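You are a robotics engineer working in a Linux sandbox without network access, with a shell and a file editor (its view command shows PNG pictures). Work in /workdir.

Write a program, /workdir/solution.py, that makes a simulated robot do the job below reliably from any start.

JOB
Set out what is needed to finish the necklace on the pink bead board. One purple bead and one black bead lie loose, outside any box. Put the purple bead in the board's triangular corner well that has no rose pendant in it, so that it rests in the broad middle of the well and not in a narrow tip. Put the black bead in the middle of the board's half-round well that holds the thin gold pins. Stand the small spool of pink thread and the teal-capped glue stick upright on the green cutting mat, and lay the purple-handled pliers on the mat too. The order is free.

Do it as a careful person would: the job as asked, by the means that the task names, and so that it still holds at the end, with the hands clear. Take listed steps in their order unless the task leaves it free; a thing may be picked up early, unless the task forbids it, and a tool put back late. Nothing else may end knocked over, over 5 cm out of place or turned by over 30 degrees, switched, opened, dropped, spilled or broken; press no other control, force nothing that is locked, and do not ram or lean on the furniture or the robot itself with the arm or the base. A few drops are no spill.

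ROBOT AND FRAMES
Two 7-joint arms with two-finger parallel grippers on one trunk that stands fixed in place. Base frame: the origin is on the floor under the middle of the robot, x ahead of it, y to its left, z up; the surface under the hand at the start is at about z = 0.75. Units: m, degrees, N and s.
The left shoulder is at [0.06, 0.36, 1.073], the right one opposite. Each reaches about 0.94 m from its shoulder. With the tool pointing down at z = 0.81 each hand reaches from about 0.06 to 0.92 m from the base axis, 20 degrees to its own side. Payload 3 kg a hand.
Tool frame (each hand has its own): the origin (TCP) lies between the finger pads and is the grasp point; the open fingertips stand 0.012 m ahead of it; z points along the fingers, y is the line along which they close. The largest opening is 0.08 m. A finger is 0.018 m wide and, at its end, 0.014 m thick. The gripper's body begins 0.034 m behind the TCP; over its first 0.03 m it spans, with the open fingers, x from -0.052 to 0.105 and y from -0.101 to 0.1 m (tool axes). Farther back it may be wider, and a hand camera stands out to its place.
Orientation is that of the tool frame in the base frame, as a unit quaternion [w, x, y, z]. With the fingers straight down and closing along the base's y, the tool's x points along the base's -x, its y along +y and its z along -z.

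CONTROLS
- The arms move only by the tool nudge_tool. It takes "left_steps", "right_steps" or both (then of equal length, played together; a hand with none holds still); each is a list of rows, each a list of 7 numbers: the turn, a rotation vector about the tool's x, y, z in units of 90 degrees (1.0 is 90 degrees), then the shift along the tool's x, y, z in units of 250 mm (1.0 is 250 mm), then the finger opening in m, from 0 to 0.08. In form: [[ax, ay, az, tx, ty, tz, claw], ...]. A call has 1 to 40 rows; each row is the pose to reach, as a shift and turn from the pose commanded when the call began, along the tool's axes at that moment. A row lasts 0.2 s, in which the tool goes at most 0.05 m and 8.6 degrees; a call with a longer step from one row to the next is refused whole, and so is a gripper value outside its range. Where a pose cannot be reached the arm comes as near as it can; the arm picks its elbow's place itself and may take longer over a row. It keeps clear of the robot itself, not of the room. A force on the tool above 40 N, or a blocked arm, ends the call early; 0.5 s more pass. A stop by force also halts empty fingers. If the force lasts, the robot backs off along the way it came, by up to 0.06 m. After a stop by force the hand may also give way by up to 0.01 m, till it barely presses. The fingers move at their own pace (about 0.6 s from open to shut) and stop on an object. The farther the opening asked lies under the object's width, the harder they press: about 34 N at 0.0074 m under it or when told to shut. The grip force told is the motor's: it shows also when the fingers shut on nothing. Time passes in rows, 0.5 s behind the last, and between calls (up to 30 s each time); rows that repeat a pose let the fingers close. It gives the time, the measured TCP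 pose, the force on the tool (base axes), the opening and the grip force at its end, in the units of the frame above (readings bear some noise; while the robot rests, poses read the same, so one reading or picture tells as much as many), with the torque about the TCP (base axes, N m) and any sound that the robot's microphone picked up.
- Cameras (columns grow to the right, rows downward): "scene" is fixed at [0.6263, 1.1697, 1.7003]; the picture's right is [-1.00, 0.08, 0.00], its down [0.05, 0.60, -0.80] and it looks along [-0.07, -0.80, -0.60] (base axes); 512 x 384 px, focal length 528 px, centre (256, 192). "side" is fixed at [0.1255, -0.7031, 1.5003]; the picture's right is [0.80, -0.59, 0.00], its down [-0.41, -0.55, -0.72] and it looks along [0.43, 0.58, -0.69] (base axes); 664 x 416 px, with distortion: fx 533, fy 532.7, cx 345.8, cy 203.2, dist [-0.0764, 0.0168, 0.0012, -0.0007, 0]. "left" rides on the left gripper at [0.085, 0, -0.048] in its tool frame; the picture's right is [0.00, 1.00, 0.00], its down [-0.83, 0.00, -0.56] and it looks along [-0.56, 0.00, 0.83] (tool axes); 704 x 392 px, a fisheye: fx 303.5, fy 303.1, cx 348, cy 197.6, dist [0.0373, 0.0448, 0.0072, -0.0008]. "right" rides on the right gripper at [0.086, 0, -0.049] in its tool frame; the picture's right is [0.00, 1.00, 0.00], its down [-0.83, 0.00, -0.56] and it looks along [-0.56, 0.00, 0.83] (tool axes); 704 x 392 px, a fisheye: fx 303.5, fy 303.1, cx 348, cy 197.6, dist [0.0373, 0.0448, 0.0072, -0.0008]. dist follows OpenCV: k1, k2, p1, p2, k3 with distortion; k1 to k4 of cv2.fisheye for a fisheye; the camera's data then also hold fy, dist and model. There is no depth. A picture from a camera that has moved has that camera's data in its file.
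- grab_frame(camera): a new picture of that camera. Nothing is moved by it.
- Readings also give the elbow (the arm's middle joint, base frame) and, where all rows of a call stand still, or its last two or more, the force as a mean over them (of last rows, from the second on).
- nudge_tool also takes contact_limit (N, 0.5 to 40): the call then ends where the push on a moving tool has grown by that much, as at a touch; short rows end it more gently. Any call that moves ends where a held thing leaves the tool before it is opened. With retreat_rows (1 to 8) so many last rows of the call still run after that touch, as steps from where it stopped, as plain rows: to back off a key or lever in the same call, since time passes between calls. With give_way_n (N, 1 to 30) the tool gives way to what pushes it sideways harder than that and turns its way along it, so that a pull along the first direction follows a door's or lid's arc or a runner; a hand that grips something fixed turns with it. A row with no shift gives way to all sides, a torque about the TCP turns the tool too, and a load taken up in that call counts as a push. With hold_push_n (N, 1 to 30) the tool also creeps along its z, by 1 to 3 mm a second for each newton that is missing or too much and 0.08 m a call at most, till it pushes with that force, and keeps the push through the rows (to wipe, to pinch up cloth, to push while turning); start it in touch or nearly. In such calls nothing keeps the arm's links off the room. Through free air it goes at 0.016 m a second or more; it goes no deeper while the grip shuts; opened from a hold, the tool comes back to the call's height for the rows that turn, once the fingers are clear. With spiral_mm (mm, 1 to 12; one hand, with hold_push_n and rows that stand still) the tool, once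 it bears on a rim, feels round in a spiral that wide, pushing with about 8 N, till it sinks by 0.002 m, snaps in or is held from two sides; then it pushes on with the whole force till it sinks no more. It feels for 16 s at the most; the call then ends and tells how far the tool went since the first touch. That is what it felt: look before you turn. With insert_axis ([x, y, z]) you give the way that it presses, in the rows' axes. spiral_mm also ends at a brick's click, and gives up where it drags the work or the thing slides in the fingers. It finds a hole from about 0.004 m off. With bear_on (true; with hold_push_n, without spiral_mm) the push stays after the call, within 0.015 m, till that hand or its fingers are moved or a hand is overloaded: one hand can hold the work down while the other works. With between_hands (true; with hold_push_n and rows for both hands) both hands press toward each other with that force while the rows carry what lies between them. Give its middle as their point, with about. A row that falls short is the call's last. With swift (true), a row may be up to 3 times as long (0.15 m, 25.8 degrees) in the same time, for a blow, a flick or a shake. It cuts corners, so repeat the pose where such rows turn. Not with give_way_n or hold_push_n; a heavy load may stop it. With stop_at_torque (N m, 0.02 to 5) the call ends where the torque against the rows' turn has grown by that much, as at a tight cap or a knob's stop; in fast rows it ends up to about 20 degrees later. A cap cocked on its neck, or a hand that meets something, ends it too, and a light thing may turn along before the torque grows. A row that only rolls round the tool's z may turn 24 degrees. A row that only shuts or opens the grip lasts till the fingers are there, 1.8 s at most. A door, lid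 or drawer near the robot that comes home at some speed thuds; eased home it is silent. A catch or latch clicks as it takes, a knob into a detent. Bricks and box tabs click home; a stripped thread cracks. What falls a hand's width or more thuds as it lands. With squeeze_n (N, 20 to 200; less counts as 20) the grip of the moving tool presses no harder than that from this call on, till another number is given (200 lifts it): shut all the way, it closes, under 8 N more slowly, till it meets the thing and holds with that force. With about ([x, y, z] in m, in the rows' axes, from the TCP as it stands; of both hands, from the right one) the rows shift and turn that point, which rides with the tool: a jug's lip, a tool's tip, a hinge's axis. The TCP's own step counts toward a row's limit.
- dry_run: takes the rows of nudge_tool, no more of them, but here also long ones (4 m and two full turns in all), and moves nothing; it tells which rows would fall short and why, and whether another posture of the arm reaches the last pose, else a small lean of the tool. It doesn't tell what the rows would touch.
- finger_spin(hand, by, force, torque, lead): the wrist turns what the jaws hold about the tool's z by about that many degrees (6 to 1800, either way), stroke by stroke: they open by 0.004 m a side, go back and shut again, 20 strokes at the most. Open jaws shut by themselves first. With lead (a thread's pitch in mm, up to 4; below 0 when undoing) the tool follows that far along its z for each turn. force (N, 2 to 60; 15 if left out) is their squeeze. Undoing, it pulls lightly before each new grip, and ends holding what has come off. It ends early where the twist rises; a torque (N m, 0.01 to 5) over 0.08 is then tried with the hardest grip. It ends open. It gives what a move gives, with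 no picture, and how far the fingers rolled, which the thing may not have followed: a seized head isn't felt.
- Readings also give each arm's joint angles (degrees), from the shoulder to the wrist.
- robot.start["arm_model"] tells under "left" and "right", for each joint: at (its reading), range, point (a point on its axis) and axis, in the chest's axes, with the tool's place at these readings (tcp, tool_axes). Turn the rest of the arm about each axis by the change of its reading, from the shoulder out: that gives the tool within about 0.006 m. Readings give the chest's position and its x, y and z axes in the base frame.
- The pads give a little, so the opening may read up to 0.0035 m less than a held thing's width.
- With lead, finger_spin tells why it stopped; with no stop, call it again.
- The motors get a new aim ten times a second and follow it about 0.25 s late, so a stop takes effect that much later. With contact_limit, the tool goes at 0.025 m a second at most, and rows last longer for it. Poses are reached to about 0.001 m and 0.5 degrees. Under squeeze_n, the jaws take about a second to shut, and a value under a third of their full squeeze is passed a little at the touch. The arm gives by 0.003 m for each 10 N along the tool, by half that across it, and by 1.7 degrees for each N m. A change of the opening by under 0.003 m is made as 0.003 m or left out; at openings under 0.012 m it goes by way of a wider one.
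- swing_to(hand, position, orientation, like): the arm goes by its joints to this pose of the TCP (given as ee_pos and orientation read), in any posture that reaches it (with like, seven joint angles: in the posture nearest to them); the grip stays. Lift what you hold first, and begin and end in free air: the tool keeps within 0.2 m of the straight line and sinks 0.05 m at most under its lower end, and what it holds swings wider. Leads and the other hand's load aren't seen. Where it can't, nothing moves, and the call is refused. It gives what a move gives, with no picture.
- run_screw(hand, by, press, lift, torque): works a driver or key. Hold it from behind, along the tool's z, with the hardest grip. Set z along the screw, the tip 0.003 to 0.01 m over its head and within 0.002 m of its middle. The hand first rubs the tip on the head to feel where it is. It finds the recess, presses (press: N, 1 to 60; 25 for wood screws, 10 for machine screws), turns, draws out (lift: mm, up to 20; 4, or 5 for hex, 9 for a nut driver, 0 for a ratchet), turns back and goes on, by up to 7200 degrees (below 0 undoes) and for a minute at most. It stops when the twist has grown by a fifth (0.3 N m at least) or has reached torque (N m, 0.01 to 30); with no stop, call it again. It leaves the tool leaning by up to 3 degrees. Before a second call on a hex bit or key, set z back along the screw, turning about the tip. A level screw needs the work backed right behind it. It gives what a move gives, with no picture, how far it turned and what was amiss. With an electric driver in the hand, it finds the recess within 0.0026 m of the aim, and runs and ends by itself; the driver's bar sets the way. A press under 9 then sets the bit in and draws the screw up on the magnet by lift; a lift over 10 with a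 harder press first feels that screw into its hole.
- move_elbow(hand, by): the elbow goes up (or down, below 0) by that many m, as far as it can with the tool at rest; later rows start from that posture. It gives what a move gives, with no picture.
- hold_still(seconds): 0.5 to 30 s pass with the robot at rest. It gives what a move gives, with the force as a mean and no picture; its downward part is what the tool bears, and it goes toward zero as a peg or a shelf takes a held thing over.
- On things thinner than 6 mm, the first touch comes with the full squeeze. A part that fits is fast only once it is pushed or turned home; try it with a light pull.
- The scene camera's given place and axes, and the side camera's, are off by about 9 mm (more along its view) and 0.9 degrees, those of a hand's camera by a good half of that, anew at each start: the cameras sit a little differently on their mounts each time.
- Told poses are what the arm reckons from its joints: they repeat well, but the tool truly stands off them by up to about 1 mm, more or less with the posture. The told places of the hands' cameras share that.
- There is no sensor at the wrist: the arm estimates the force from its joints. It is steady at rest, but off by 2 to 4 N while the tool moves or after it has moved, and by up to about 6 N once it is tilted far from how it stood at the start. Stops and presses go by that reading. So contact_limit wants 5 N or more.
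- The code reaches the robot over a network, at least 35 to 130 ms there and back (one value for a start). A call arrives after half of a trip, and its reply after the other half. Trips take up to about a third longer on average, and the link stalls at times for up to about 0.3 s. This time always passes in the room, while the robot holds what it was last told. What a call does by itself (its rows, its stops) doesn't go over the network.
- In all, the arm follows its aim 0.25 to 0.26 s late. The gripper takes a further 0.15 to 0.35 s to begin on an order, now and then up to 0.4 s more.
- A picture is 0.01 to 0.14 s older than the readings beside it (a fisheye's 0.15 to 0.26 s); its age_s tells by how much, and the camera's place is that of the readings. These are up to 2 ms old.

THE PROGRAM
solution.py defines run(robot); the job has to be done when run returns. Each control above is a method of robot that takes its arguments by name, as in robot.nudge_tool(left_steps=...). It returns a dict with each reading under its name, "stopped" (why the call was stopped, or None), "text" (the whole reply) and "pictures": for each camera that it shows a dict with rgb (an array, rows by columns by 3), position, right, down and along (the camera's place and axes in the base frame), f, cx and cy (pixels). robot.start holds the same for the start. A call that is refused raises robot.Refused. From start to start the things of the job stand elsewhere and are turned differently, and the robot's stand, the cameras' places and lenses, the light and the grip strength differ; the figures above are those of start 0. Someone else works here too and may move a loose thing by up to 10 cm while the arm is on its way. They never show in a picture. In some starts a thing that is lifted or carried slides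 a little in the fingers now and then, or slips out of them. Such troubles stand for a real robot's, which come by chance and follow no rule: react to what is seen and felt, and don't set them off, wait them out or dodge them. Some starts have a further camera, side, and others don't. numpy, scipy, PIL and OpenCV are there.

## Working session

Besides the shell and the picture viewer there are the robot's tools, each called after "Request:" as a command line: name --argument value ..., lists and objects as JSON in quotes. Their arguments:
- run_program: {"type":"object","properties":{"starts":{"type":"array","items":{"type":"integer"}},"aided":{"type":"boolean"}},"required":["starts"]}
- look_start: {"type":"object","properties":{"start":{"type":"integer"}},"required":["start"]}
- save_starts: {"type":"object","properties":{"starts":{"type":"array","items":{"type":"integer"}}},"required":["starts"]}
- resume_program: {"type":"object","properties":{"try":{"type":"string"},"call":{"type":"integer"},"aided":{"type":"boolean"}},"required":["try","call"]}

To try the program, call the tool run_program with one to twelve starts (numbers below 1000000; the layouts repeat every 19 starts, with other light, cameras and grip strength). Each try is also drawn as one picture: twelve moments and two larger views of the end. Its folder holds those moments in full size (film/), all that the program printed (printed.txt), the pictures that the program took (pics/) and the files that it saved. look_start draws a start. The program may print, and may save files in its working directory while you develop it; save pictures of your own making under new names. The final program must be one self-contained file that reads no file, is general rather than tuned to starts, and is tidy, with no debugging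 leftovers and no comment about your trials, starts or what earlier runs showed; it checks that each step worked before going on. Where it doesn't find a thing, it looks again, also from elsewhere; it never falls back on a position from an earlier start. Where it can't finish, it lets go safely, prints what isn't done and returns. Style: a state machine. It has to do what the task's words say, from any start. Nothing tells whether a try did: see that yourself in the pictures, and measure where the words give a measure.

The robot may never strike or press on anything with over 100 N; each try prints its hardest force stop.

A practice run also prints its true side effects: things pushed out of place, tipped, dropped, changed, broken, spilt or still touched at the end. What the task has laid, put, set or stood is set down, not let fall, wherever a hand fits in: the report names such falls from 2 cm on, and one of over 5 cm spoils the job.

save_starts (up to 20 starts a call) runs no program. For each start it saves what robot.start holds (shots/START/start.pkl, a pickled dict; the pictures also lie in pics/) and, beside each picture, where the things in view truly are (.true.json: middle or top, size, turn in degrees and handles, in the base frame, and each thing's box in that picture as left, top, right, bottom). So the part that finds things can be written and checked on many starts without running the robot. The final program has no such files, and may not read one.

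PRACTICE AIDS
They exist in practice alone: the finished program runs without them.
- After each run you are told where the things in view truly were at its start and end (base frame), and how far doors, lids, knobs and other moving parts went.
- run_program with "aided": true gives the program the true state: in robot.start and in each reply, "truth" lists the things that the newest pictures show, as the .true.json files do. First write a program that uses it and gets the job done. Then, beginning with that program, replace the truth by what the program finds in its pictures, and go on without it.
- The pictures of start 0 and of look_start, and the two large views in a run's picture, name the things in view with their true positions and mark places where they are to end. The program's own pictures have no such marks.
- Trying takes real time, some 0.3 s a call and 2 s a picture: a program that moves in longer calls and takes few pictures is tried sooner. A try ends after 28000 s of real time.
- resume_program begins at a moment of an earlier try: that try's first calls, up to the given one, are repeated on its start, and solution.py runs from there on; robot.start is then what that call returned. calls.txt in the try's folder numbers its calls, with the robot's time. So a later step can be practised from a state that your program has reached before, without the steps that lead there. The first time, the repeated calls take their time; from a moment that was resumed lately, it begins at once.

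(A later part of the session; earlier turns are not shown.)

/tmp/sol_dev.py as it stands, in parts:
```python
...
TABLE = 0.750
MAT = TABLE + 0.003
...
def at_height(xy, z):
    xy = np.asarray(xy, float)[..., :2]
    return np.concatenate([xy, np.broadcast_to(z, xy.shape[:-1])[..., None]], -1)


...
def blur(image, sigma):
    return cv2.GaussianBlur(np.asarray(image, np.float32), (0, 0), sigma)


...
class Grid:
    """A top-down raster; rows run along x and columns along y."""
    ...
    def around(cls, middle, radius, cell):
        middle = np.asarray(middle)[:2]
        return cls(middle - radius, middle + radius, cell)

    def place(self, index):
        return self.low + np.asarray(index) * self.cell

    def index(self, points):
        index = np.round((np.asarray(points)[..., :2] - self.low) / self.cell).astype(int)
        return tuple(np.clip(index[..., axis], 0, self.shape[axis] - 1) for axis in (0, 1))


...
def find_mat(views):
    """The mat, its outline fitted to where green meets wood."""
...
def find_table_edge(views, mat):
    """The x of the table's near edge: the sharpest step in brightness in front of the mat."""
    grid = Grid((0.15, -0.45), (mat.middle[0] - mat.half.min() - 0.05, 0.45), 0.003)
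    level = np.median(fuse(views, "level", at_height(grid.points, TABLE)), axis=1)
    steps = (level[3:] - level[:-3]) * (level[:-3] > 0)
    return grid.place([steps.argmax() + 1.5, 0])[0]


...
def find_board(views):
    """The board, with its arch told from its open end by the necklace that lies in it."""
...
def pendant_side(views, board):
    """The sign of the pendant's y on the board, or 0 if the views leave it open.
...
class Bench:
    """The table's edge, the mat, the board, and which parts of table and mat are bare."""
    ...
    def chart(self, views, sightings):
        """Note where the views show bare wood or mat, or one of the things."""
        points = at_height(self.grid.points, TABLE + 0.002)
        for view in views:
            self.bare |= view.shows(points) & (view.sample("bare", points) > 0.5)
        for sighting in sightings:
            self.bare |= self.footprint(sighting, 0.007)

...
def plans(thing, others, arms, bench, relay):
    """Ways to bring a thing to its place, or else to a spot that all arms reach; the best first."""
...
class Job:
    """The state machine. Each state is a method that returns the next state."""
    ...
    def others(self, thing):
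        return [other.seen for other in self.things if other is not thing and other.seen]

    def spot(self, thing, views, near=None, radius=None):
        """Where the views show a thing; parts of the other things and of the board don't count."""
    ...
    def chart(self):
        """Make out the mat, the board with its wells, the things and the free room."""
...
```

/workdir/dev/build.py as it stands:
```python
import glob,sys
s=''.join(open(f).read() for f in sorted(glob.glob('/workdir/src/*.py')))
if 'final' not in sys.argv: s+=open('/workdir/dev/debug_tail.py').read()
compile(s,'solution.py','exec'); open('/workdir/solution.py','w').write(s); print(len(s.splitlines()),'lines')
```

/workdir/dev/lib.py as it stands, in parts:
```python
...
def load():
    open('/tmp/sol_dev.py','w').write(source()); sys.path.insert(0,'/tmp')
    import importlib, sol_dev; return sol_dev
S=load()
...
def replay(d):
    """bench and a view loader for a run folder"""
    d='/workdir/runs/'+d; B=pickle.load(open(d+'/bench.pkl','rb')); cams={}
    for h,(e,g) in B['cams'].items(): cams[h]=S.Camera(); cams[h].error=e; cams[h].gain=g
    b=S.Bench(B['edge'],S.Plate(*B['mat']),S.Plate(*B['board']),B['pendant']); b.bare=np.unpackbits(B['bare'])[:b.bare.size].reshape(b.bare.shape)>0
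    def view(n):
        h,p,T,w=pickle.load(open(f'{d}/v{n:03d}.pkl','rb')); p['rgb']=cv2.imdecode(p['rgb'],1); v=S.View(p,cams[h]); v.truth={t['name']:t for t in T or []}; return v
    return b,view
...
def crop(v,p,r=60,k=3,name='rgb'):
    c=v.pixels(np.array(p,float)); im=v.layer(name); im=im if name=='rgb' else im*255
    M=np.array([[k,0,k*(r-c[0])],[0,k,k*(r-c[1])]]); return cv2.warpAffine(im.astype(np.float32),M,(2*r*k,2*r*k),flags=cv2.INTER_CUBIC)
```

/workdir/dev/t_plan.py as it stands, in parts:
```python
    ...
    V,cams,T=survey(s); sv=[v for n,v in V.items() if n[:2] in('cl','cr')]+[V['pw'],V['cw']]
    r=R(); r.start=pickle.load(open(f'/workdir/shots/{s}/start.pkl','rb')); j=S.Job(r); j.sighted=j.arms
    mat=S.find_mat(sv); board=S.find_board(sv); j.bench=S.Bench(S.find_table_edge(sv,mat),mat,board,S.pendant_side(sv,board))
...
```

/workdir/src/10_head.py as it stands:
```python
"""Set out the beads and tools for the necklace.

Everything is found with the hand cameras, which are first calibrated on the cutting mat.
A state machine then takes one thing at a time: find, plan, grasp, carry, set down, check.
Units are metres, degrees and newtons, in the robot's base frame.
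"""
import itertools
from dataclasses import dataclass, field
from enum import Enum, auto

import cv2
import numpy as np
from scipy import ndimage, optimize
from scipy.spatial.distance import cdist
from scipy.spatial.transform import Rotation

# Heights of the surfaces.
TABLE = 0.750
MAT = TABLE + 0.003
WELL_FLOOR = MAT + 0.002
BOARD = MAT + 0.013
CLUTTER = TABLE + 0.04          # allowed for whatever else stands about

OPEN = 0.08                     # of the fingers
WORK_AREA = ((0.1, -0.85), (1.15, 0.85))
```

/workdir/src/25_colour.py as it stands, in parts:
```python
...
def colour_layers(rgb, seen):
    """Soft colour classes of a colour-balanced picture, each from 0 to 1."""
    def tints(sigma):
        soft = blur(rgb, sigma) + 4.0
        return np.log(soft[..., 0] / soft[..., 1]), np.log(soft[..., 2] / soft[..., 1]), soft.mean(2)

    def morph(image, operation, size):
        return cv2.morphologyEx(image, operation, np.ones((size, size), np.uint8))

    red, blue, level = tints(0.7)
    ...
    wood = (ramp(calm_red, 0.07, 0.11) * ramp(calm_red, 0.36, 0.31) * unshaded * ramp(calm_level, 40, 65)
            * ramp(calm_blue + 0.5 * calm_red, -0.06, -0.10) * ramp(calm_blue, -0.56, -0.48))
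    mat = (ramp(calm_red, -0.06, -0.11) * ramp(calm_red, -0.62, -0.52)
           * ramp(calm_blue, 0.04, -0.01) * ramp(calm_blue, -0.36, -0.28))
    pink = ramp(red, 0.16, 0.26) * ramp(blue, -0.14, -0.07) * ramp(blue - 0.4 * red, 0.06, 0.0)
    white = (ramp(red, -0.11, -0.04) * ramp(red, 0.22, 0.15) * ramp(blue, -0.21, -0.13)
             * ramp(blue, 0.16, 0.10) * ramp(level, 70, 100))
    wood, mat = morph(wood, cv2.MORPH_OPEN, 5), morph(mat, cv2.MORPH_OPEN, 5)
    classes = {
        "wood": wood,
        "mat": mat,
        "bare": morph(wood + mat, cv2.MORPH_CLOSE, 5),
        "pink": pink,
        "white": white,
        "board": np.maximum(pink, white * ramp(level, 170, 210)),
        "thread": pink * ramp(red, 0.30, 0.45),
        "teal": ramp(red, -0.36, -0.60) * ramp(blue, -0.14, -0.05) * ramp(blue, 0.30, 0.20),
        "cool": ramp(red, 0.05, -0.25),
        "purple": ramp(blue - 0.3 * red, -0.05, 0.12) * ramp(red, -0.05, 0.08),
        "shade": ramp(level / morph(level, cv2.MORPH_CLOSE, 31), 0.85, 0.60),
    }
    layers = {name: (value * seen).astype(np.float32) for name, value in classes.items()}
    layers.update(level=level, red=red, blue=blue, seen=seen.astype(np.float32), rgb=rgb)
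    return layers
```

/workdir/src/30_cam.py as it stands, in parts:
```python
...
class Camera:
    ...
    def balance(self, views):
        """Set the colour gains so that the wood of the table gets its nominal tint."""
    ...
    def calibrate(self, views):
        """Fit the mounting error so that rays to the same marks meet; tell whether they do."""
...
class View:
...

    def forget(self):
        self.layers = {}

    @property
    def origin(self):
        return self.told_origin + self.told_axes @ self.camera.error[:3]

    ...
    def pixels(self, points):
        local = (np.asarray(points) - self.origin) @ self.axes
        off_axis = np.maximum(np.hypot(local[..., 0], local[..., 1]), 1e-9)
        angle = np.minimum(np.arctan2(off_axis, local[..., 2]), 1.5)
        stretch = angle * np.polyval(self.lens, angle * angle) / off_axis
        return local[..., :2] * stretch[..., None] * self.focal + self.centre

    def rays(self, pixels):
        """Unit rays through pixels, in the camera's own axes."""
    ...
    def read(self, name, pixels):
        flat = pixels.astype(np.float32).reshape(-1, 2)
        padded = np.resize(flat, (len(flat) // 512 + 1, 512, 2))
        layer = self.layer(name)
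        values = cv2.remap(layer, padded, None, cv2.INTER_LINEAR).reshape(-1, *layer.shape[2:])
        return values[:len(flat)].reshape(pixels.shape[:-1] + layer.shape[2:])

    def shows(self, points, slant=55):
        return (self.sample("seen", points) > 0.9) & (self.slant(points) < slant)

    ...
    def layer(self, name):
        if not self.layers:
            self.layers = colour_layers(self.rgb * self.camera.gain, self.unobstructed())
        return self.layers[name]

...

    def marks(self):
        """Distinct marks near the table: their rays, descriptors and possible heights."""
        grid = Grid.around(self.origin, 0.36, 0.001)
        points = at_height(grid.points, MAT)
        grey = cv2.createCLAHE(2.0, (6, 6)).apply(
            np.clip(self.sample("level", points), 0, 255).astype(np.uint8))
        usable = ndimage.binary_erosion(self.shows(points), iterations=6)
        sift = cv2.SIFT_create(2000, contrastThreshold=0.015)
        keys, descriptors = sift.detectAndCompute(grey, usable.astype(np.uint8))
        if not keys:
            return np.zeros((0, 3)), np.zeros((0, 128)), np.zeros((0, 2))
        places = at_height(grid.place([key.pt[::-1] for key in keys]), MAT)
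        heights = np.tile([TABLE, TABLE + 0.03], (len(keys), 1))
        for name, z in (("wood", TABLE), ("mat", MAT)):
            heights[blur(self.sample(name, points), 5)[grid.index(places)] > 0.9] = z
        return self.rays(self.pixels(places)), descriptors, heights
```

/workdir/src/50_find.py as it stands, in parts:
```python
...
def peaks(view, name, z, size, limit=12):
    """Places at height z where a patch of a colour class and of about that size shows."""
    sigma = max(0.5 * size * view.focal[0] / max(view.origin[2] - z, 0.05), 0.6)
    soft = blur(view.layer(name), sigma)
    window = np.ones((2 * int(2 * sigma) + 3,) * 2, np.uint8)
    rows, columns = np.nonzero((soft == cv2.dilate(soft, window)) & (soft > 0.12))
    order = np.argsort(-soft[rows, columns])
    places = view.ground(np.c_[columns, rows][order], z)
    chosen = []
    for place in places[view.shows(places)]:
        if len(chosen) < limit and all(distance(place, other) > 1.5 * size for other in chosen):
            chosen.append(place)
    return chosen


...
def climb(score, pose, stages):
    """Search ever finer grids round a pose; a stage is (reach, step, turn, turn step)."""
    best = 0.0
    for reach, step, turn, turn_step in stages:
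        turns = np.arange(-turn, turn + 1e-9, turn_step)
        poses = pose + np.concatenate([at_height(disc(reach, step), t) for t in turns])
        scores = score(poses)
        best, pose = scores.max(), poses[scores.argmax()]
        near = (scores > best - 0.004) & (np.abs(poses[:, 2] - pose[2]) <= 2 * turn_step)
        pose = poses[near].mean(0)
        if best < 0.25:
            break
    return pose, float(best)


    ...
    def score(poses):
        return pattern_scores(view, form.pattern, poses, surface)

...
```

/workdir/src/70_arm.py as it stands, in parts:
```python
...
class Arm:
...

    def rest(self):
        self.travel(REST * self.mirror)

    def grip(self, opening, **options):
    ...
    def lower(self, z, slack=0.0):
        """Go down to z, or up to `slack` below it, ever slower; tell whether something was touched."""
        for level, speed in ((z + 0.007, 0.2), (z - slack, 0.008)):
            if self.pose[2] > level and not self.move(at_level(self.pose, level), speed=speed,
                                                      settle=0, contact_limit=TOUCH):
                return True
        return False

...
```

```bash
cd /workdir; cat > dev/t_mem.py <<'E'
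from lib import *
import resource,time
rss=lambda:resource.getrusage(resource.RUSAGE_SELF).ru_maxrss//1024
d=sys.argv[1]; s=int(d.split('start')[1])%19
print('base',rss())
b,v=replay(d)
class R: pass
r=R(); r.start=pickle.load(open(f'/workdir/shots/{s}/start.pkl','rb')); j=S.Job(r)
V=[v(n) for n in range(1,15)]
t=time.process_time()
for vs in (V[:6],V[6:12]):
    c=vs[0].camera; e=c.error.copy(); c.balance(vs); print(c.calibrate(vs),np.abs(c.error-e).max().round(5),rss(),round(time.process_time()-t,1))
mat=S.find_mat(V[:12]); print('mat',rss()); board=S.find_board(V); print('board',rss(),round(time.process_time()-t,1))
j.bench=S.Bench(S.find_table_edge(V,mat),mat,board,S.pendant_side(V,board)); j.sighted=j.arms
for th in j.things: th.seen=j.spot(th,V); print(th.name,np.round(th.seen.place,4),round(th.seen.score,2),rss(),round(time.process_time()-t,1))
j.bench.chart(V,j.others(None))
for th in j.things: S.plans(th,j.others(th),j.arms,j.bench,False); print(rss(),end=' ')
E
cd dev; python t_mem.py 010_start3; cd ..; python - <<'E'
def sub(f,a,b):
    s=open(f).read(); assert s.count(a)==1,(f,a,s.count(a)); open(f,'w').write(s.replace(a,b))
f='src/25_colour.py'
sub(f,'''    layers = {name: (value * seen).astype(np.float32) for name, value in classes.items()}
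    layers.update(level=level, red=red, blue=blue, seen=seen.astype(np.float32), rgb=rgb)
    return layers''','''    layers = {name: (255 * np.minimum(value, 1) * seen).astype(np.uint8) for name, value in classes.items()}
    return dict(layers, level=level, red=red, blue=blue)''')
sub(f,'''    classes = {
''','''    classes = {
        "seen": 1,
''')
sub(f,'"""Soft colour classes of a colour-balanced picture, each from 0 to 1."""','"""Brightness, tints and soft colour classes (as bytes) of a colour-balanced picture."""')
f='src/30_cam.py'
sub(f,'''        values = cv2.remap(layer, padded, None, cv2.INTER_LINEAR).reshape(-1, *layer.shape[2:])
        return values[:len(flat)].reshape(pixels.shape[:-1] + layer.shape[2:])''','''        values = cv2.remap(layer, padded, None, cv2.INTER_LINEAR).ravel()[:len(flat)]
        return values.reshape(pixels.shape[:-1]) / np.float32(255 if layer.dtype == np.uint8 else 1)''')
f='src/50_find.py'
sub(f,'soft = blur(view.layer(name), sigma)','soft = blur(view.layer(name), sigma) / 255')
sub(f,'''        scores = score(poses)
''','''        scores = np.concatenate([score(poses[i:i + 2000]) for i in range(0, len(poses), 2000)])
''')
f='src/70_arm.py'
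sub(f,'for level, speed in ((z + 0.007, 0.2), (z - slack, 0.008)):','for level, speed in ((z + 0.007, 0.2), (z + 0.002, 0.008), (z - slack, 0.003)):')
sub(f,'< 0.003\n\n    def rest','< 0.005\n\n    def rest')
sub('src/10_head.py','# Heights of the surfaces.','cv2.setNumThreads(1)\n\n# Heights of the surfaces.')
sub('dev/lib.py',"im=v.layer(name); im=im if name=='rgb' else im*255","im=v.rgb if name=='rgb' else v.layer(name)")
E
cd dev; python t_mem.py 010_start3
```

```text
base 91
True 0.00036 445 4.8
True 0.0003 544 8.8
mat 544
board 544 10.6
glue stick [0.5099 0.248  0.75  ] 0.99 549 11.6
pliers [ 0.7008 -0.3876  0.75  ] 0.95 549 17.5
spool of thread [0.5671 0.0562 0.75  ] 1.0 549 18.1
purple bead [ 0.527  -0.1497  0.75  ] 1.0 549 18.5
black bead [ 0.6344 -0.2829  0.75  ] 1.0 549 21.1
549 549 549 549 549 base 91
True 0.00036 367 4.7
True 0.0003 388 8.6
mat 388
board 388 10.4
glue stick [0.5099 0.248  0.75  ] 0.99 388 11.2
pliers [ 0.7008 -0.3876  0.75  ] 0.95 388 16.0
spool of thread [0.5671 0.0562 0.75  ] 1.0 388 16.5
purple bead [ 0.527  -0.1497  0.75  ] 1.0 388 16.9
black bead [ 0.6344 -0.2829  0.75  ] 1.0 388 19.5
388 388 388 388 388 
```

```bash
cd /workdir; python - <<'E'
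def sub(f,a,b):
    s=open(f).read(); assert s.count(a)==1,(f,a,s.count(a)); open(f,'w').write(s.replace(a,b))
f='src/30_cam.py'
s=open(f).read(); a=s.index('    def marks(self):')
s=s[:a]+'''    def marks(self):
        """Distinct marks near the table: their rays, descriptors and possible heights."""
        sift = cv2.SIFT_create(500, contrastThreshold=0.015)
        found = [(np.zeros((0, 3)), np.zeros((0, 128)), np.zeros((0, 2)))]
        for quarter in itertools.product((-0.16, 0.16), repeat=2):
            grid = Grid.around(self.origin[:2] + quarter, 0.2, 0.001)
            points = at_height(grid.points, MAT)
            pixels = self.pixels(points)
            grey = cv2.createCLAHE(2.0, (3, 3)).apply(
                np.clip(self.read("level", pixels), 0, 255).astype(np.uint8))
            usable = ndimage.binary_erosion(self.shows(points), iterations=6)
            usable &= ((grid.points - self.origin[:2]) * quarter > 0).all(-1)
            keys, descriptors = sift.detectAndCompute(grey, usable.astype(np.uint8))
            if not keys:
                continue
            places = at_height(grid.place([key.pt[::-1] for key in keys]), MAT)
            heights = np.tile([TABLE, TABLE + 0.03], (len(keys), 1))
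            for name, z in (("wood", TABLE), ("mat", MAT)):
                heights[blur(self.read(name, pixels), 5)[grid.index(places)] > 0.9] = z
            found.append((self.rays(self.pixels(places)), descriptors, heights))
        return [np.concatenate(column) for column in zip(*found)]
'''
open('/tmp/30_cam_old.py','w').write(open(f).read()); open(f,'w').write(s.replace('SIFT_create(500','SIFT_create(1000'))
E
cd dev; python t_mem.py 010_start3; sed -n 1,40p t_bench.py | head -30; ls
```

```text
base 91
True 0.00059 355 5.5
True 0.00065 357 9.5
mat 357
board 357 11.2
glue stick [0.5101 0.2477 0.75  ] 0.99 357 12.1
pliers [ 0.7008 -0.3877  0.75  ] 0.95 357 17.1
spool of thread [0.5671 0.0562 0.75  ] 1.0 357 17.6
purple bead [ 0.527  -0.1496  0.75  ] 1.0 357 18.1
black bead [ 0.6344 -0.2829  0.75  ] 1.0 357 20.8
357 357 357 357 357 from lib import *
import time
TH=[S.Thing('g',(S.GLUE_UPRIGHT,S.GLUE_FALLEN)),S.Thing('s',(S.SPOOL_UPRIGHT,S.SPOOL_FALLEN)),S.Thing('p',(S.PLIERS,)),S.Thing('pb',(S.BEAD,),'purple'),S.Thing('bb',(S.BEAD,),'black')]
tiles=[]
for s in map(int,sys.argv[1:]):
    V,cams,T=survey(s); sv=[v for n,v in V.items() if n[:2] in('cl','cr')]+[V['pw'],V['cw']]
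    t=time.time(); mat=S.find_mat(sv); board=S.find_board(sv); ps=S.pendant_side(sv,board)
    b=S.Bench(S.find_table_edge(sv,mat),mat,board,ps); t1=time.time()-t
    c=np.array(T['cutting mat']['centre'][:2]); cs=mat.world(mat.half*[[1,1],[1,-1],[-1,1],[-1,-1]])
    print(s,'mat near',round((cs[:,0].min()-c[0]+.225)*1000,1),'right',round((cs[:,1].min()-c[1]+.31)*1000,1),'left',round((cs[:,1].max()-c[1]-.31)*1000,1),'yaw',round(mat.yaw,2),'pend',ps,'edge',round(c[0]-b.edge,3),
      np.round((b.well('pins')-T['bead board pin well']['top'])*1000,1),np.round((b.well('corner')-T['bead board corner well']['top'])*1000,1),round(t1,1),end=' ')
    t=time.time(); known=[S.best_sighting(th,sv,b,allowed=lambda s:b.board.depth(s.place)<0) for th in TH]; t1=time.time()-t
    t=time.time(); b.chart(sv,known); t2=time.time()-t; t=time.time(); r=b.relief(known); print(round(t1,1),round(t2,1),round(time.time()-t,1))
    im=cv2.applyColorMap(np.clip(np.sqrt(np.maximum(r.widened[0]-.75,0)/.12)*255,0,255).astype(np.uint8),cv2.COLORMAP_TURBO)[::-1,::-1,::-1]
    tiles.append(im[40:])
show(tiles[:4],2)
base0.py
brief.py
build.py
cal0.py
cam0.py
debug_tail.py
lib.py
mont.py
summ.py
t_bench.py
t_cal.py
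t_cls.py
t_col.py
t_fallen.py
t_find.py
t_fp.py
t_mem.py
t_plan.py
```

```bash
cd /workdir; python - <<'E'
def sub(f,a,b):
    s=open(f).read(); assert s.count(a)==1,(f,a,s.count(a)); open(f,'w').write(s.replace(a,b))
f='src/30_cam.py'
sub(f,'''        return self.rays(self.pixels(places)), descriptors, heights''','''        self.forget()
        return self.rays(self.pixels(places)), descriptors, heights''')
sub(f,'''    def forget(self):
''','''    def forget(self):
        """Drop the colour classes; they are worked out again when needed."""
''')
E
cd dev; python t_mem.py 010_start3 | tail -3; python build.py
```

```text
purple bead [ 0.527  -0.1497  0.75  ] 1.0 310 17.7
black bead [ 0.6344 -0.2829  0.75  ] 1.0 310 20.5
316 316 316 316 316 1583 lines
```

Request:
run_program --starts '[8,10,12,15,21,22,37]' --aided true

```text
start 8: the program ran to its end; ended at 325 s after 180 calls; force stops 0; side effects: none; picture: runs/011_start8/film.png
truly, at the start (base frame, m): 8 mm purple pearl bead middle [0.52, -0.138, 0.754], turned -116.0 degrees; bead board corner well top [0.694, 0.008, 0.755], turned -90.0 degrees; 8 mm black pearl bead middle [0.675, -0.245, 0.754], turned 77.0 degrees; bead board pin well top [0.763, 0.092, 0.755], turned -90.0 degrees; thread spool middle [0.569, 0.15, 0.771], turned 163.0 degrees; cutting mat middle [0.818, 0.1, 0.751], turned -90.0 degrees; glue stick middle [0.51, 0.3, 0.79], turned -90.0 degrees; pliers middle [0.381, -0.1, 0.758], turned 81.0 degrees; glue stick cap middle [0.51, 0.3, 0.831], turned -90.0 degrees; beading line spool middle [0.771, 0.316, 0.773], turned -90.0 degrees; rose pendant middle [0.68, 0.165, 0.769], turned -90.0 degrees; 4 mm silver ring lid middle [0.819, 0.273, 0.767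], turned to -0.0 degrees (shut 0.0, open 105.0); 4 mm gold ring lid middle [0.819, 0.241, 0.767], turned to -0.0 degrees (shut 0.0, open 105.0); 5 mm silver ring lid middle [0.84, 0.274, 0.767], turned to -0.0 degrees (shut 0.0, open 105.0); 5 mm gold ring lid middle [0.84, 0.24, 0.767], turned to -0.0 degrees (shut 0.0, open 105.0); 6 mm silver ring lid middle [0.859, 0.274, 0.767], turned to -0.0 degrees (shut 0.0, open 105.0)
truly, at the end (base frame, m): 8 mm purple pearl bead middle [0.694, 0.006, 0.759], turned -41.0 degrees; bead board corner well top [0.694, 0.008, 0.755], turned -90.0 degrees; 8 mm black pearl bead middle [0.761, 0.091, 0.759], turned -164.0 degrees; bead board pin well top [0.763, 0.092, 0.755], turned -90.0 degrees; thread spool middle [0.632, 0.239, 0.774], turned 163.0 degrees; cutting mat middle [0.818, 0.1, 0.751], turned -90.0 degrees; glue stick middle [0.632, 0.37, 0.793], turned -90.0 degrees; pliers middle [0.704, -0.12, 0.761], turned 30.0 degrees; glue stick cap middle [0.632, 0.37, 0.834], turned -90.0 degrees; teaspoon middle [0.69, -0.5, 0.757], turned -5.0 degrees; microfibre cloth middle [0.708, 0.633, 0.753], its own corners [[0.603, 0.731, 0.754], [0.608, 0.534, 0.753], [0.806, 0.538, 0.753], [0.802, 0.735, 0.754]], 100% lying open
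truly, parts that move: 4 mm silver ring lid turns from 0 (shut) to 105 (open) degrees: -0 at the start, -0 to -0 on the way, -0 at the end; 4 mm gold ring lid turns from 0 (shut) to 105 (open) degrees: -0 at the start, -0 to -0 on the way, -0 at the end; 5 mm silver ring lid turns from 0 (shut) to 105 (open) degrees: -0 at the start, -0 to -0 on the way, -0 at the end; 5 mm gold ring lid turns from 0 (shut) to 105 (open) degrees: -0 at the start, -0 to -0 on the way, -0 at the end; 6 mm silver ring lid turns from 0 (shut) to 105 (open) degrees: -0 at the start, -0 to -0 on the way, -0 at the end; bead organiser lid turns from 0 (shut) to 110 (open) degrees: -0 at the start, -0 to -0 on the way, -0 at the end; kitchen scale tare button slides from 0 (shut) to 2 (open) mm: -0 at the start, -0 to -0 on the way, -0 at the end; 6 mm gold ring lid turns from 0 (shut) to 105 (open) degrees: -0 at the start, -0 to -0 on the way, -0 at the end
pur [0.0, -2.0, 4.0]; bla [-2.0, -1.0, 4.0]; glu tilt 0 z 0.793; spo tilt 0 z 0.774; pli tilt 1 z 0.761
tries [1, 1, 1, 1, 1] calls 180 pictures 51 clock 325.4

start 10: the program ran to its end; ended at 344 s after 195 calls; force stops 0; side effects: none; picture: runs/011_start10/film.png
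truly, at the start (base frame, m): 8 mm purple pearl bead middle [0.559, -0.048, 0.754], turned -8.0 degrees; bead board corner well top [0.694, 0.008, 0.755], turned -90.0 degrees; 8 mm black pearl bead middle [0.57, -0.214, 0.754], turned -94.0 degrees; bead board pin well top [0.763, 0.093, 0.755], turned -90.0 degrees; thread spool middle [0.423, 0.161, 0.771], turned -43.0 degrees; cutting mat middle [0.818, 0.1, 0.751], turned -90.0 degrees; glue stick middle [0.51, 0.3, 0.79], turned -90.0 degrees; pliers middle [0.371, -0.419, 0.758], turned 55.0 degrees; glue stick cap middle [0.51, 0.3, 0.831], turned -90.0 degrees; rose pendant middle [0.68, 0.166, 0.769], turned -90.0 degrees; beading line spool middle [0.771, 0.316, 0.773], turned -90.0 degrees; ruler middle [0.75, -0.43, 0.751], turned 2.0 degrees; 4 mm silver ring lid middle [0.819, 0.273, 0.767], turned to -0.0 degrees (shut 0.0, open 105.0); 4 mm gold ring lid middle [0.819, 0.241, 0.767], turned to -0.0 degrees (shut 0.0, open 105.0); teaspoon middle [0.69, -0.5, 0.757], turned -5.0 degrees; 5 mm silver ring lid middle [0.839, 0.274, 0.767], turned to -0.0 degrees (shut 0.0, open 105.0)
truly, at the end (base frame, m): bead board corner well top [0.694, 0.008, 0.755], turned -90.0 degrees; bead board pin well top [0.763, 0.093, 0.755], turned -90.0 degrees; thread spool middle [0.62, 0.131, 0.774], turned -36.0 degrees; cutting mat middle [0.818, 0.1, 0.751], turned -90.0 degrees; glue stick middle [0.63, 0.329, 0.793], turned -90.0 degrees; pliers middle [0.706, -0.127, 0.761], turned 31.0 degrees; glue stick cap middle [0.63, 0.329, 0.834], turned -90.0 degrees; kitchen scale tare button middle [0.659, -0.746, 0.769], slid to -0.0 (shut 0.0, open 0.002); teaspoon middle [0.69, -0.5, 0.757], turned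 -5.0 degrees; microfibre cloth middle [0.708, 0.633, 0.753], its own corners [[0.603, 0.731, 0.754], [0.607, 0.534, 0.753], [0.806, 0.538, 0.753], [0.801, 0.735, 0.754]], 100% lying open
truly, parts that move: 4 mm silver ring lid turns from 0 (shut) to 105 (open) degrees: -0 at the start, -0 to -0 on the way, -0 at the end; 4 mm gold ring lid turns from 0 (shut) to 105 (open) degrees: -0 at the start, -0 to -0 on the way, -0 at the end; 5 mm silver ring lid turns from 0 (shut) to 105 (open) degrees: -0 at the start, -0 to -0 on the way, -0 at the end; bead organiser lid turns from 0 (shut) to 110 (open) degrees: -0 at the start, -0 to -0 on the way, -0 at the end; kitchen scale tare button slides from 0 (shut) to 2 (open) mm: -0 at the start, -0 to -0 on the way, -0 at the end; 5 mm gold ring lid turns from 0 (shut) to 105 (open) degrees: -0 at the start, -0 to -0 on the way, -0 at the end; 6 mm gold ring lid turns from 0 (shut) to 105 (open) degrees: -0 at the start, -0 to -0 on the way, -0 at the end; 6 mm silver ring lid turns from 0 (shut) to 105 (open) degrees: -0 at the start, -0 to -0 on the way, -0 at the end
pur [0.0, -1.0, 4.0]; bla [-2.0, -4.0, 4.0]; glu tilt 0 z 0.793; spo tilt 0 z 0.774; pli tilt 1 z 0.761
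tries [1, 1, 2, 1, 1] calls 195 pictures 56 clock 344.1

start 12: the program ran to its end; ended at 335 s after 179 calls; force stops 0; side effects: none; picture: runs/011_start12/film.png
truly, at the start (base frame, m): 8 mm purple pearl bead middle [0.391, 0.072, 0.754], turned 29.0 degrees; bead board corner well top [0.694, -0.042, 0.755], turned -90.0 degrees; 8 mm black pearl bead middle [0.409, -0.153, 0.754], turned -157.0 degrees; bead board pin well top [0.763, 0.042, 0.755], turned -90.0 degrees; thread spool middle [0.493, 0.142, 0.771], turned -153.0 degrees; cutting mat middle [0.818, 0.05, 0.751], turned -90.0 degrees; glue stick middle [0.51, 0.25, 0.79], turned -90.0 degrees; pliers middle [0.685, -0.396, 0.758], turned -163.0 degrees; glue stick cap middle [0.51, 0.25, 0.831], turned -90.0 degrees; rose pendant middle [0.68, 0.115, 0.769], turned -90.0 degrees; beading line spool middle [0.771, 0.266, 0.773], turned -90.0 degrees; 4 mm silver ring lid middle [0.819, 0.223, 0.767], turned to -0.0 degrees (shut 0.0, open 105.0); 4 mm gold ring lid middle [0.819, 0.191, 0.767], turned to -0.0 degrees (shut 0.0, open 105.0); 5 mm silver ring lid middle [0.84, 0.224, 0.767], turned to -0.0 degrees (shut 0.0, open 105.0); 5 mm gold ring lid middle [0.84, 0.19, 0.767], turned to -0.0 degrees (shut 0.0, open 105.0); bead organiser lid middle [0.86, -0.217, 0.777], turned to -0.0 degrees (shut 0.0, open 110.0)
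truly, at the end (base frame, m): bead board corner well top [0.694, -0.042, 0.755], turned -90.0 degrees; bead board pin well top [0.763, 0.042, 0.755], turned -90.0 degrees; thread spool middle [0.63, 0.19, 0.774], turned -152.0 degrees; cutting mat middle [0.818, 0.05, 0.751], turned -90.0 degrees; glue stick middle [0.631, 0.32, 0.793], turned -90.0 degrees; pliers middle [0.668, -0.157, 0.761], turned 121.0 degrees; glue stick cap middle [0.631, 0.32, 0.834], turned -90.0 degrees; microfibre cloth middle [0.708, 0.583, 0.753], its own corners [[0.603, 0.681, 0.754], [0.608, 0.484, 0.753], [0.806, 0.488, 0.753], [0.802, 0.685, 0.754]], 100% lying open; teaspoon middle [0.69, -0.55, 0.757], turned -5.0 degrees
truly, parts that move: 4 mm silver ring lid turns from 0 (shut) to 105 (open) degrees: -0 at the start, -0 to -0 on the way, -0 at the end; 4 mm gold ring lid turns from 0 (shut) to 105 (open) degrees: -0 at the start, -0 to -0 on the way, -0 at the end; 5 mm silver ring lid turns from 0 (shut) to 105 (open) degrees: -0 at the start, -0 to -0 on the way, -0 at the end; 5 mm gold ring lid turns from 0 (shut) to 105 (open) degrees: -0 at the start, -0 to -0 on the way, -0 at the end; bead organiser lid turns from 0 (shut) to 110 (open) degrees: -0 at the start, -0 to -0 on the way, -0 at the end; 6 mm gold ring lid turns from 0 (shut) to 105 (open) degrees: -0 at the start, -0 to -0 on the way, -0 at the end; 6 mm silver ring lid turns from 0 (shut) to 105 (open) degrees: -0 at the start, -0 to -0 on the way, -0 at the end; 7 mm gold ring lid turns from 0 (shut) to 105 (open) degrees: -0 at the start, -0 to -0 on the way, -0 at the end
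pur [-1.0, 0.0, 4.0]; bla [-1.0, 2.0, 5.0]; glu tilt 0 z 0.793; spo tilt 0 z 0.774; pli tilt 1 z 0.761
tries [1, 1, 1, 1, 1] calls 179 pictures 51 clock 335.4

start 15: the program ran to its end; ended at 351 s after 183 calls; force stops 0; side effects: none; picture: runs/011_start15/film.png
truly, at the start (base frame, m): 8 mm purple pearl bead middle [0.455, -0.158, 0.754], turned -34.0 degrees; bead board corner well top [0.744, 0.008, 0.755], turned -90.0 degrees; 8 mm black pearl bead middle [0.441, -0.058, 0.754], turned 77.0 degrees; bead board pin well top [0.813, 0.092, 0.755], turned -90.0 degrees; thread spool middle [0.508, 0.103, 0.771], turned -32.0 degrees; cutting mat middle [0.868, 0.1, 0.751], turned -90.0 degrees; glue stick middle [0.56, 0.3, 0.79], turned -90.0 degrees; pliers middle [0.546, -0.305, 0.758], turned -53.0 degrees; glue stick cap middle [0.56, 0.3, 0.831], turned -90.0 degrees; rose pendant middle [0.73, 0.165, 0.769], turned -90.0 degrees; bead organiser lid middle [0.91, -0.167, 0.777], turned to -0.0 degrees (shut 0.0, open 110.0); ruler middle [0.8, -0.43, 0.751], turned 2.0 degrees; bead organiser box middle [0.91, -0.168, 0.764], turned -89.0 degrees; beading line spool middle [0.821, 0.316, 0.773], turned -90.0 degrees; teaspoon middle [0.74, -0.5, 0.757], turned -5.0 degrees; 4 mm gold ring lid middle [0.869, 0.241, 0.767], turned to -0.0 degrees (shut 0.0, open 105.0)
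truly, at the end (base frame, m): bead board corner well top [0.744, 0.008, 0.755], turned -90.0 degrees; bead board pin well top [0.813, 0.092, 0.755], turned -90.0 degrees; thread spool middle [0.669, 0.179, 0.774], turned -31.0 degrees; cutting mat middle [0.868, 0.1, 0.751], turned -90.0 degrees; glue stick middle [0.681, 0.329, 0.793], turned -90.0 degrees; pliers middle [0.729, -0.129, 0.761], turned -46.0 degrees; glue stick cap middle [0.681, 0.329, 0.834], turned -90.0 degrees
truly, parts that move: bead organiser lid turns from 0 (shut) to 110 (open) degrees: -0 at the start, -0 to -0 on the way, -0 at the end; 4 mm gold ring lid turns from 0 (shut) to 105 (open) degrees: -0 at the start, -0 to -0 on the way, -0 at the end; kitchen scale tare button slides from 0 (shut) to 2 (open) mm: -0 at the start, -0 to -0 on the way, -0 at the end; 5 mm gold ring lid turns from 0 (shut) to 105 (open) degrees: -0 at the start, -0 to -0 on the way, -0 at the end; 4 mm silver ring lid turns from 0 (shut) to 105 (open) degrees: -0 at the start, -0 to -0 on the way, -0 at the end; 5 mm silver ring lid turns from 0 (shut) to 105 (open) degrees: -0 at the start, -0 to -0 on the way, -0 at the end; 6 mm silver ring lid turns from 0 (shut) to 105 (open) degrees: -0 at the start, -0 to -0 on the way, -0 at the end; 6 mm gold ring lid turns from 0 (shut) to 105 (open) degrees: -0 at the start, -0 to -0 on the way, -0 at the end
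pur [-2.0, 5.0, 4.0]; bla [11.0, -7.0, 4.0]; glu tilt 0 z 0.793; spo tilt 0 z 0.774; pli tilt 1 z 0.761
tries [1, 1, 1, 1, 1] calls 183 pictures 53 clock 350.6

start 21: the program ran to its end; ended at 336 s after 177 calls; force stops 0; side effects: none; picture: runs/011_start21/film.png
truly, at the start (base frame, m): 8 mm purple pearl bead middle [0.374, -0.001, 0.754], turned -60.0 degrees; bead board corner well top [0.644, -0.042, 0.755], turned -90.0 degrees; 8 mm black pearl bead middle [0.449, -0.071, 0.754], turned -33.0 degrees; bead board pin well top [0.713, 0.042, 0.755], turned -90.0 degrees; thread spool middle [0.418, -0.006, 0.771], turned -89.0 degrees; cutting mat middle [0.768, 0.05, 0.751], turned -90.0 degrees; glue stick middle [0.46, 0.25, 0.79], turned -90.0 degrees; pliers middle [0.39, -0.309, 0.758], turned -76.0 degrees; glue stick cap middle [0.46, 0.25, 0.831], turned -90.0 degrees; rose pendant middle [0.63, 0.115, 0.769], turned -90.0 degrees; 10 mm green pearl bead middle [0.775, -0.242, 0.759], turned -146.0 degrees; bead organiser lid middle [0.81, -0.217, 0.777], turned to -0.0 degrees (shut 0.0, open 110.0); 10 mm green pearl bead middle [0.786, -0.244, 0.759], turned -129.0 degrees; beading line spool middle [0.721, 0.266, 0.773], turned -90.0 degrees; bead organiser box middle [0.81, -0.218, 0.764], turned -89.0 degrees; 4 mm silver ring lid middle [0.769, 0.223, 0.767], turned to -0.0 degrees (shut 0.0, open 105.0)
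truly, at the end (base frame, m): bead board corner well top [0.644, -0.042, 0.755], turned -90.0 degrees; bead board pin well top [0.713, 0.042, 0.755], turned -90.0 degrees; thread spool middle [0.569, 0.081, 0.774], turned -90.0 degrees; cutting mat middle [0.768, 0.05, 0.751], turned -90.0 degrees; glue stick middle [0.58, 0.229, 0.793], turned -90.0 degrees; pliers middle [0.653, -0.178, 0.761], turned 29.0 degrees; microfibre cloth middle [0.658, 0.583, 0.753], its own corners [[0.553, 0.681, 0.754], [0.558, 0.484, 0.753], [0.756, 0.488, 0.753], [0.752, 0.685, 0.754]], 100% lying open; teaspoon middle [0.64, -0.55, 0.757], turned -5.0 degrees; kitchen scale tare button middle [0.609, -0.796, 0.769], slid to -0.0 (shut 0.0, open 0.002); gift box middle [0.64, 0.75, 0.764], turned -84.0 degrees; glue stick cap middle [0.58, 0.229, 0.834], turned -90.0 degrees; ruler middle [0.7, -0.48, 0.751], turned 2.0 degrees
truly, parts that move: bead organiser lid turns from 0 (shut) to 110 (open) degrees: -0 at the start, -0 to -0 on the way, -0 at the end; 4 mm silver ring lid turns from 0 (shut) to 105 (open) degrees: -0 at the start, -0 to -0 on the way, -0 at the end; kitchen scale tare button slides from 0 (shut) to 2 (open) mm: -0 at the start, -0 to -0 on the way, -0 at the end; 4 mm gold ring lid turns from 0 (shut) to 105 (open) degrees: -0 at the start, -0 to -0 on the way, -0 at the end; 5 mm gold ring lid turns from 0 (shut) to 105 (open) degrees: -0 at the start, -0 to -0 on the way, -0 at the end; 6 mm gold ring lid turns from 0 (shut) to 105 (open) degrees: -0 at the start, -0 to -0 on the way, -0 at the end; 5 mm silver ring lid turns from 0 (shut) to 105 (open) degrees: -0 at the start, -0 to -0 on the way, -0 at the end; 6 mm silver ring lid turns from 0 (shut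) to 105 (open) degrees: -0 at the start, -0 to -0 on the way, -0 at the end
pur [0.0, 0.0, 4.0]; bla [1.0, 5.0, 4.0]; glu tilt 0 z 0.793; spo tilt 0 z 0.774; pli tilt 1 z 0.761
tries [1, 1, 1, 1, 1] calls 177 pictures 51 clock 335.7

start 22: the program ran to its end; ended at 315 s after 174 calls; force stops 0; side effects: none; picture: runs/011_start22/film.png
truly, at the start (base frame, m): 8 mm purple pearl bead middle [0.525, -0.151, 0.754], turned -108.0 degrees; bead board corner well top [0.694, -0.042, 0.755], turned -90.0 degrees; 8 mm black pearl bead middle [0.633, -0.283, 0.754], turned -78.0 degrees; bead board pin well top [0.763, 0.043, 0.755], turned -90.0 degrees; thread spool middle [0.567, 0.057, 0.771], turned 4.0 degrees; cutting mat middle [0.818, 0.05, 0.751], turned -90.0 degrees; glue stick middle [0.51, 0.25, 0.79], turned -90.0 degrees; pliers middle [0.713, -0.355, 0.758], turned 80.0 degrees; glue stick cap middle [0.51, 0.25, 0.831], turned -90.0 degrees; beading line spool middle [0.771, 0.266, 0.773], turned -90.0 degrees; rose pendant middle [0.68, 0.116, 0.769], turned -90.0 degrees; 4 mm silver ring lid middle [0.819, 0.223, 0.767], turned to -0.0 degrees (shut 0.0, open 105.0); 4 mm gold ring lid middle [0.819, 0.191, 0.767], turned to -0.0 degrees (shut 0.0, open 105.0); 5 mm silver ring lid middle [0.839, 0.224, 0.767], turned to -0.0 degrees (shut 0.0, open 105.0); 5 mm gold ring lid middle [0.84, 0.19, 0.767], turned to -0.0 degrees (shut 0.0, open 105.0); 6 mm silver ring lid middle [0.859, 0.224, 0.767], turned to -0.0 degrees (shut 0.0, open 105.0)
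truly, at the end (base frame, m): bead board corner well top [0.694, -0.042, 0.755], turned -90.0 degrees; bead board pin well top [0.763, 0.043, 0.755], turned -90.0 degrees; thread spool middle [0.62, 0.08, 0.774], turned 3.0 degrees; cutting mat middle [0.818, 0.05, 0.751], turned -90.0 degrees; glue stick middle [0.632, 0.278, 0.793], turned -91.0 degrees; pliers middle [0.67, -0.147, 0.761], turned 120.0 degrees; glue stick cap middle [0.632, 0.278, 0.834], turned -91.0 degrees; microfibre cloth middle [0.708, 0.583, 0.753], its own corners [[0.603, 0.681, 0.754], [0.607, 0.484, 0.753], [0.806, 0.488, 0.753], [0.801, 0.685, 0.754]], 100% lying open; teaspoon middle [0.69, -0.55, 0.757], turned -5.0 degrees
truly, parts that move: 4 mm silver ring lid turns from 0 (shut) to 105 (open) degrees: -0 at the start, -0 to -0 on the way, -0 at the end; 4 mm gold ring lid turns from 0 (shut) to 105 (open) degrees: -0 at the start, -0 to -0 on the way, -0 at the end; 5 mm silver ring lid turns from 0 (shut) to 105 (open) degrees: -0 at the start, -0 to -0 on the way, -0 at the end; 5 mm gold ring lid turns from 0 (shut) to 105 (open) degrees: -0 at the start, -0 to -0 on the way, -0 at the end; 6 mm silver ring lid turns from 0 (shut) to 105 (open) degrees: -0 at the start, -0 to -0 on the way, -0 at the end; bead organiser lid turns from 0 (shut) to 110 (open) degrees: -0 at the start, -0 to -0 on the way, -0 at the end; 6 mm gold ring lid turns from 0 (shut) to 105 (open) degrees: -0 at the start, -0 to -0 on the way, -0 at the end; silver clasp lid turns from 0 (shut) to 105 (open) degrees: -0 at the start, -0 to -0 on the way, -0 at the end
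pur [0.0, -1.0, 4.0]; bla [-7.0, 0.0, 4.0]; glu tilt 0 z 0.793; spo tilt 0 z 0.774; pli tilt 1 z 0.761
tries [1, 1, 1, 1, 1] calls 174 pictures 51 clock 314.5

start 37: the program ran to its end; ended at 339 s after 179 calls; force stops 0; side effects: none; picture: runs/011_start37/film.png
truly, at the start (base frame, m): 8 mm purple pearl bead middle [0.46, 0.114, 0.754], turned -169.0 degrees; bead board corner well top [0.644, 0.008, 0.755], turned -90.0 degrees; 8 mm black pearl bead middle [0.585, -0.225, 0.754], turned -136.0 degrees; bead board pin well top [0.713, 0.093, 0.755], turned -90.0 degrees; thread spool middle [0.427, 0.226, 0.771], turned -21.0 degrees; cutting mat middle [0.768, 0.1, 0.751], turned -90.0 degrees; glue stick middle [0.46, 0.3, 0.79], turned -90.0 degrees; pliers middle [0.409, -0.351, 0.758], turned 168.0 degrees; glue stick cap middle [0.46, 0.3, 0.831], turned -90.0 degrees; rose pendant middle [0.63, 0.166, 0.769], turned -90.0 degrees; beading line spool middle [0.721, 0.316, 0.773], turned -90.0 degrees; 4 mm gold ring lid middle [0.769, 0.241, 0.767], turned to -0.0 degrees (shut 0.0, open 105.0); 4 mm silver ring lid middle [0.769, 0.273, 0.767], turned to -0.0 degrees (shut 0.0, open 105.0); 5 mm gold ring lid middle [0.79, 0.24, 0.767], turned to -0.0 degrees (shut 0.0, open 105.0); bead organiser lid middle [0.81, -0.167, 0.777], turned to -0.0 degrees (shut 0.0, open 110.0); 5 mm silver ring lid middle [0.789, 0.274, 0.767], turned to -0.0 degrees (shut 0.0, open 105.0)
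truly, at the end (base frame, m): 8 mm purple pearl bead middle [0.643, 0.007, 0.759], turned -109.0 degrees; bead board corner well top [0.644, 0.008, 0.755], turned -90.0 degrees; 8 mm black pearl bead middle [0.71, 0.089, 0.759], turned 155.0 degrees; bead board pin well top [0.713, 0.093, 0.755], turned -90.0 degrees; thread spool middle [0.581, 0.239, 0.774], turned -36.0 degrees; cutting mat middle [0.768, 0.1, 0.751], turned -90.0 degrees; glue stick middle [0.592, 0.371, 0.793], turned -90.0 degrees; pliers middle [0.631, -0.11, 0.761], turned 135.0 degrees; glue stick cap middle [0.592, 0.371, 0.834], turned -90.0 degrees; kitchen scale tare button middle [0.609, -0.746, 0.769], slid to -0.0 (shut 0.0, open 0.002); teaspoon middle [0.64, -0.5, 0.757], turned -5.0 degrees; microfibre cloth middle [0.658, 0.633, 0.753], its own corners [[0.553, 0.731, 0.754], [0.557, 0.534, 0.753], [0.756, 0.538, 0.753], [0.751, 0.735, 0.754]], 100% lying open; ruler middle [0.7, -0.43, 0.751], turned 2.0 degrees; kitchen scale middle [0.7, -0.7, 0.759], turned -96.0 degrees
truly, parts that move: 4 mm gold ring lid turns from 0 (shut) to 105 (open) degrees: -0 at the start, -0 to -0 on the way, -0 at the end; 4 mm silver ring lid turns from 0 (shut) to 105 (open) degrees: -0 at the start, -0 to -0 on the way, -0 at the end; 5 mm gold ring lid turns from 0 (shut) to 105 (open) degrees: -0 at the start, -0 to -0 on the way, -0 at the end; bead organiser lid turns from 0 (shut) to 110 (open) degrees: -0 at the start, -0 to -0 on the way, -0 at the end; 5 mm silver ring lid turns from 0 (shut) to 105 (open) degrees: -0 at the start, -0 to -0 on the way, -0 at the end; kitchen scale tare button slides from 0 (shut) to 2 (open) mm: -0 at the start, -0 to -0 on the way, -0 at the end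; 6 mm gold ring lid turns from 0 (shut) to 105 (open) degrees: -0 at the start, -0 to -0 on the way, -0 at the end; 6 mm silver ring lid turns from 0 (shut) to 105 (open) degrees: -0 at the start, -0 to -0 on the way, -0 at the end
pur [-1.0, -1.0, 4.0]; bla [-3.0, -4.0, 4.0]; glu tilt 0 z 0.793; spo tilt 0 z 0.774; pli tilt 1 z 0.761
tries [1, 1, 1, 1, 1] calls 179 pictures 51 clock 338.5
```

```bash
cd /workdir; python dev/brief.py 011 | cut -c1-200 | grep -v "^== .*tries \[1, 1, 1, 1, 1\]"
```

```text
== 011_start10 pur [0.0, -1.0, 4.0]; bla [-2.0, -4.0, 4.0]; glu tilt 0 z 0.793; spo tilt 0 z 0.774; pli tilt 1 z 0.761 | tries [1, 1, 2, 1, 1] calls 195 pictures 56 clock 344.1
   L172 APPROACH spool of thread truth thread spool [0.436, 0.094, 0.772] yaw -40.0 tilt 1
   L174 APPROACH spool of thread truth thread spool [0.438, 0.086, 0.772] yaw -39.0 tilt 0
   L176 APPROACH spool of thread -> CHOOSE cpu 0.1
   L328 CHECK black bead spot black bead 2 views: None
   L132 CARRY pliers slide [1.7, -8.1, 6.0] 1 -> [4.5, -8.1, 7.7] 3
```

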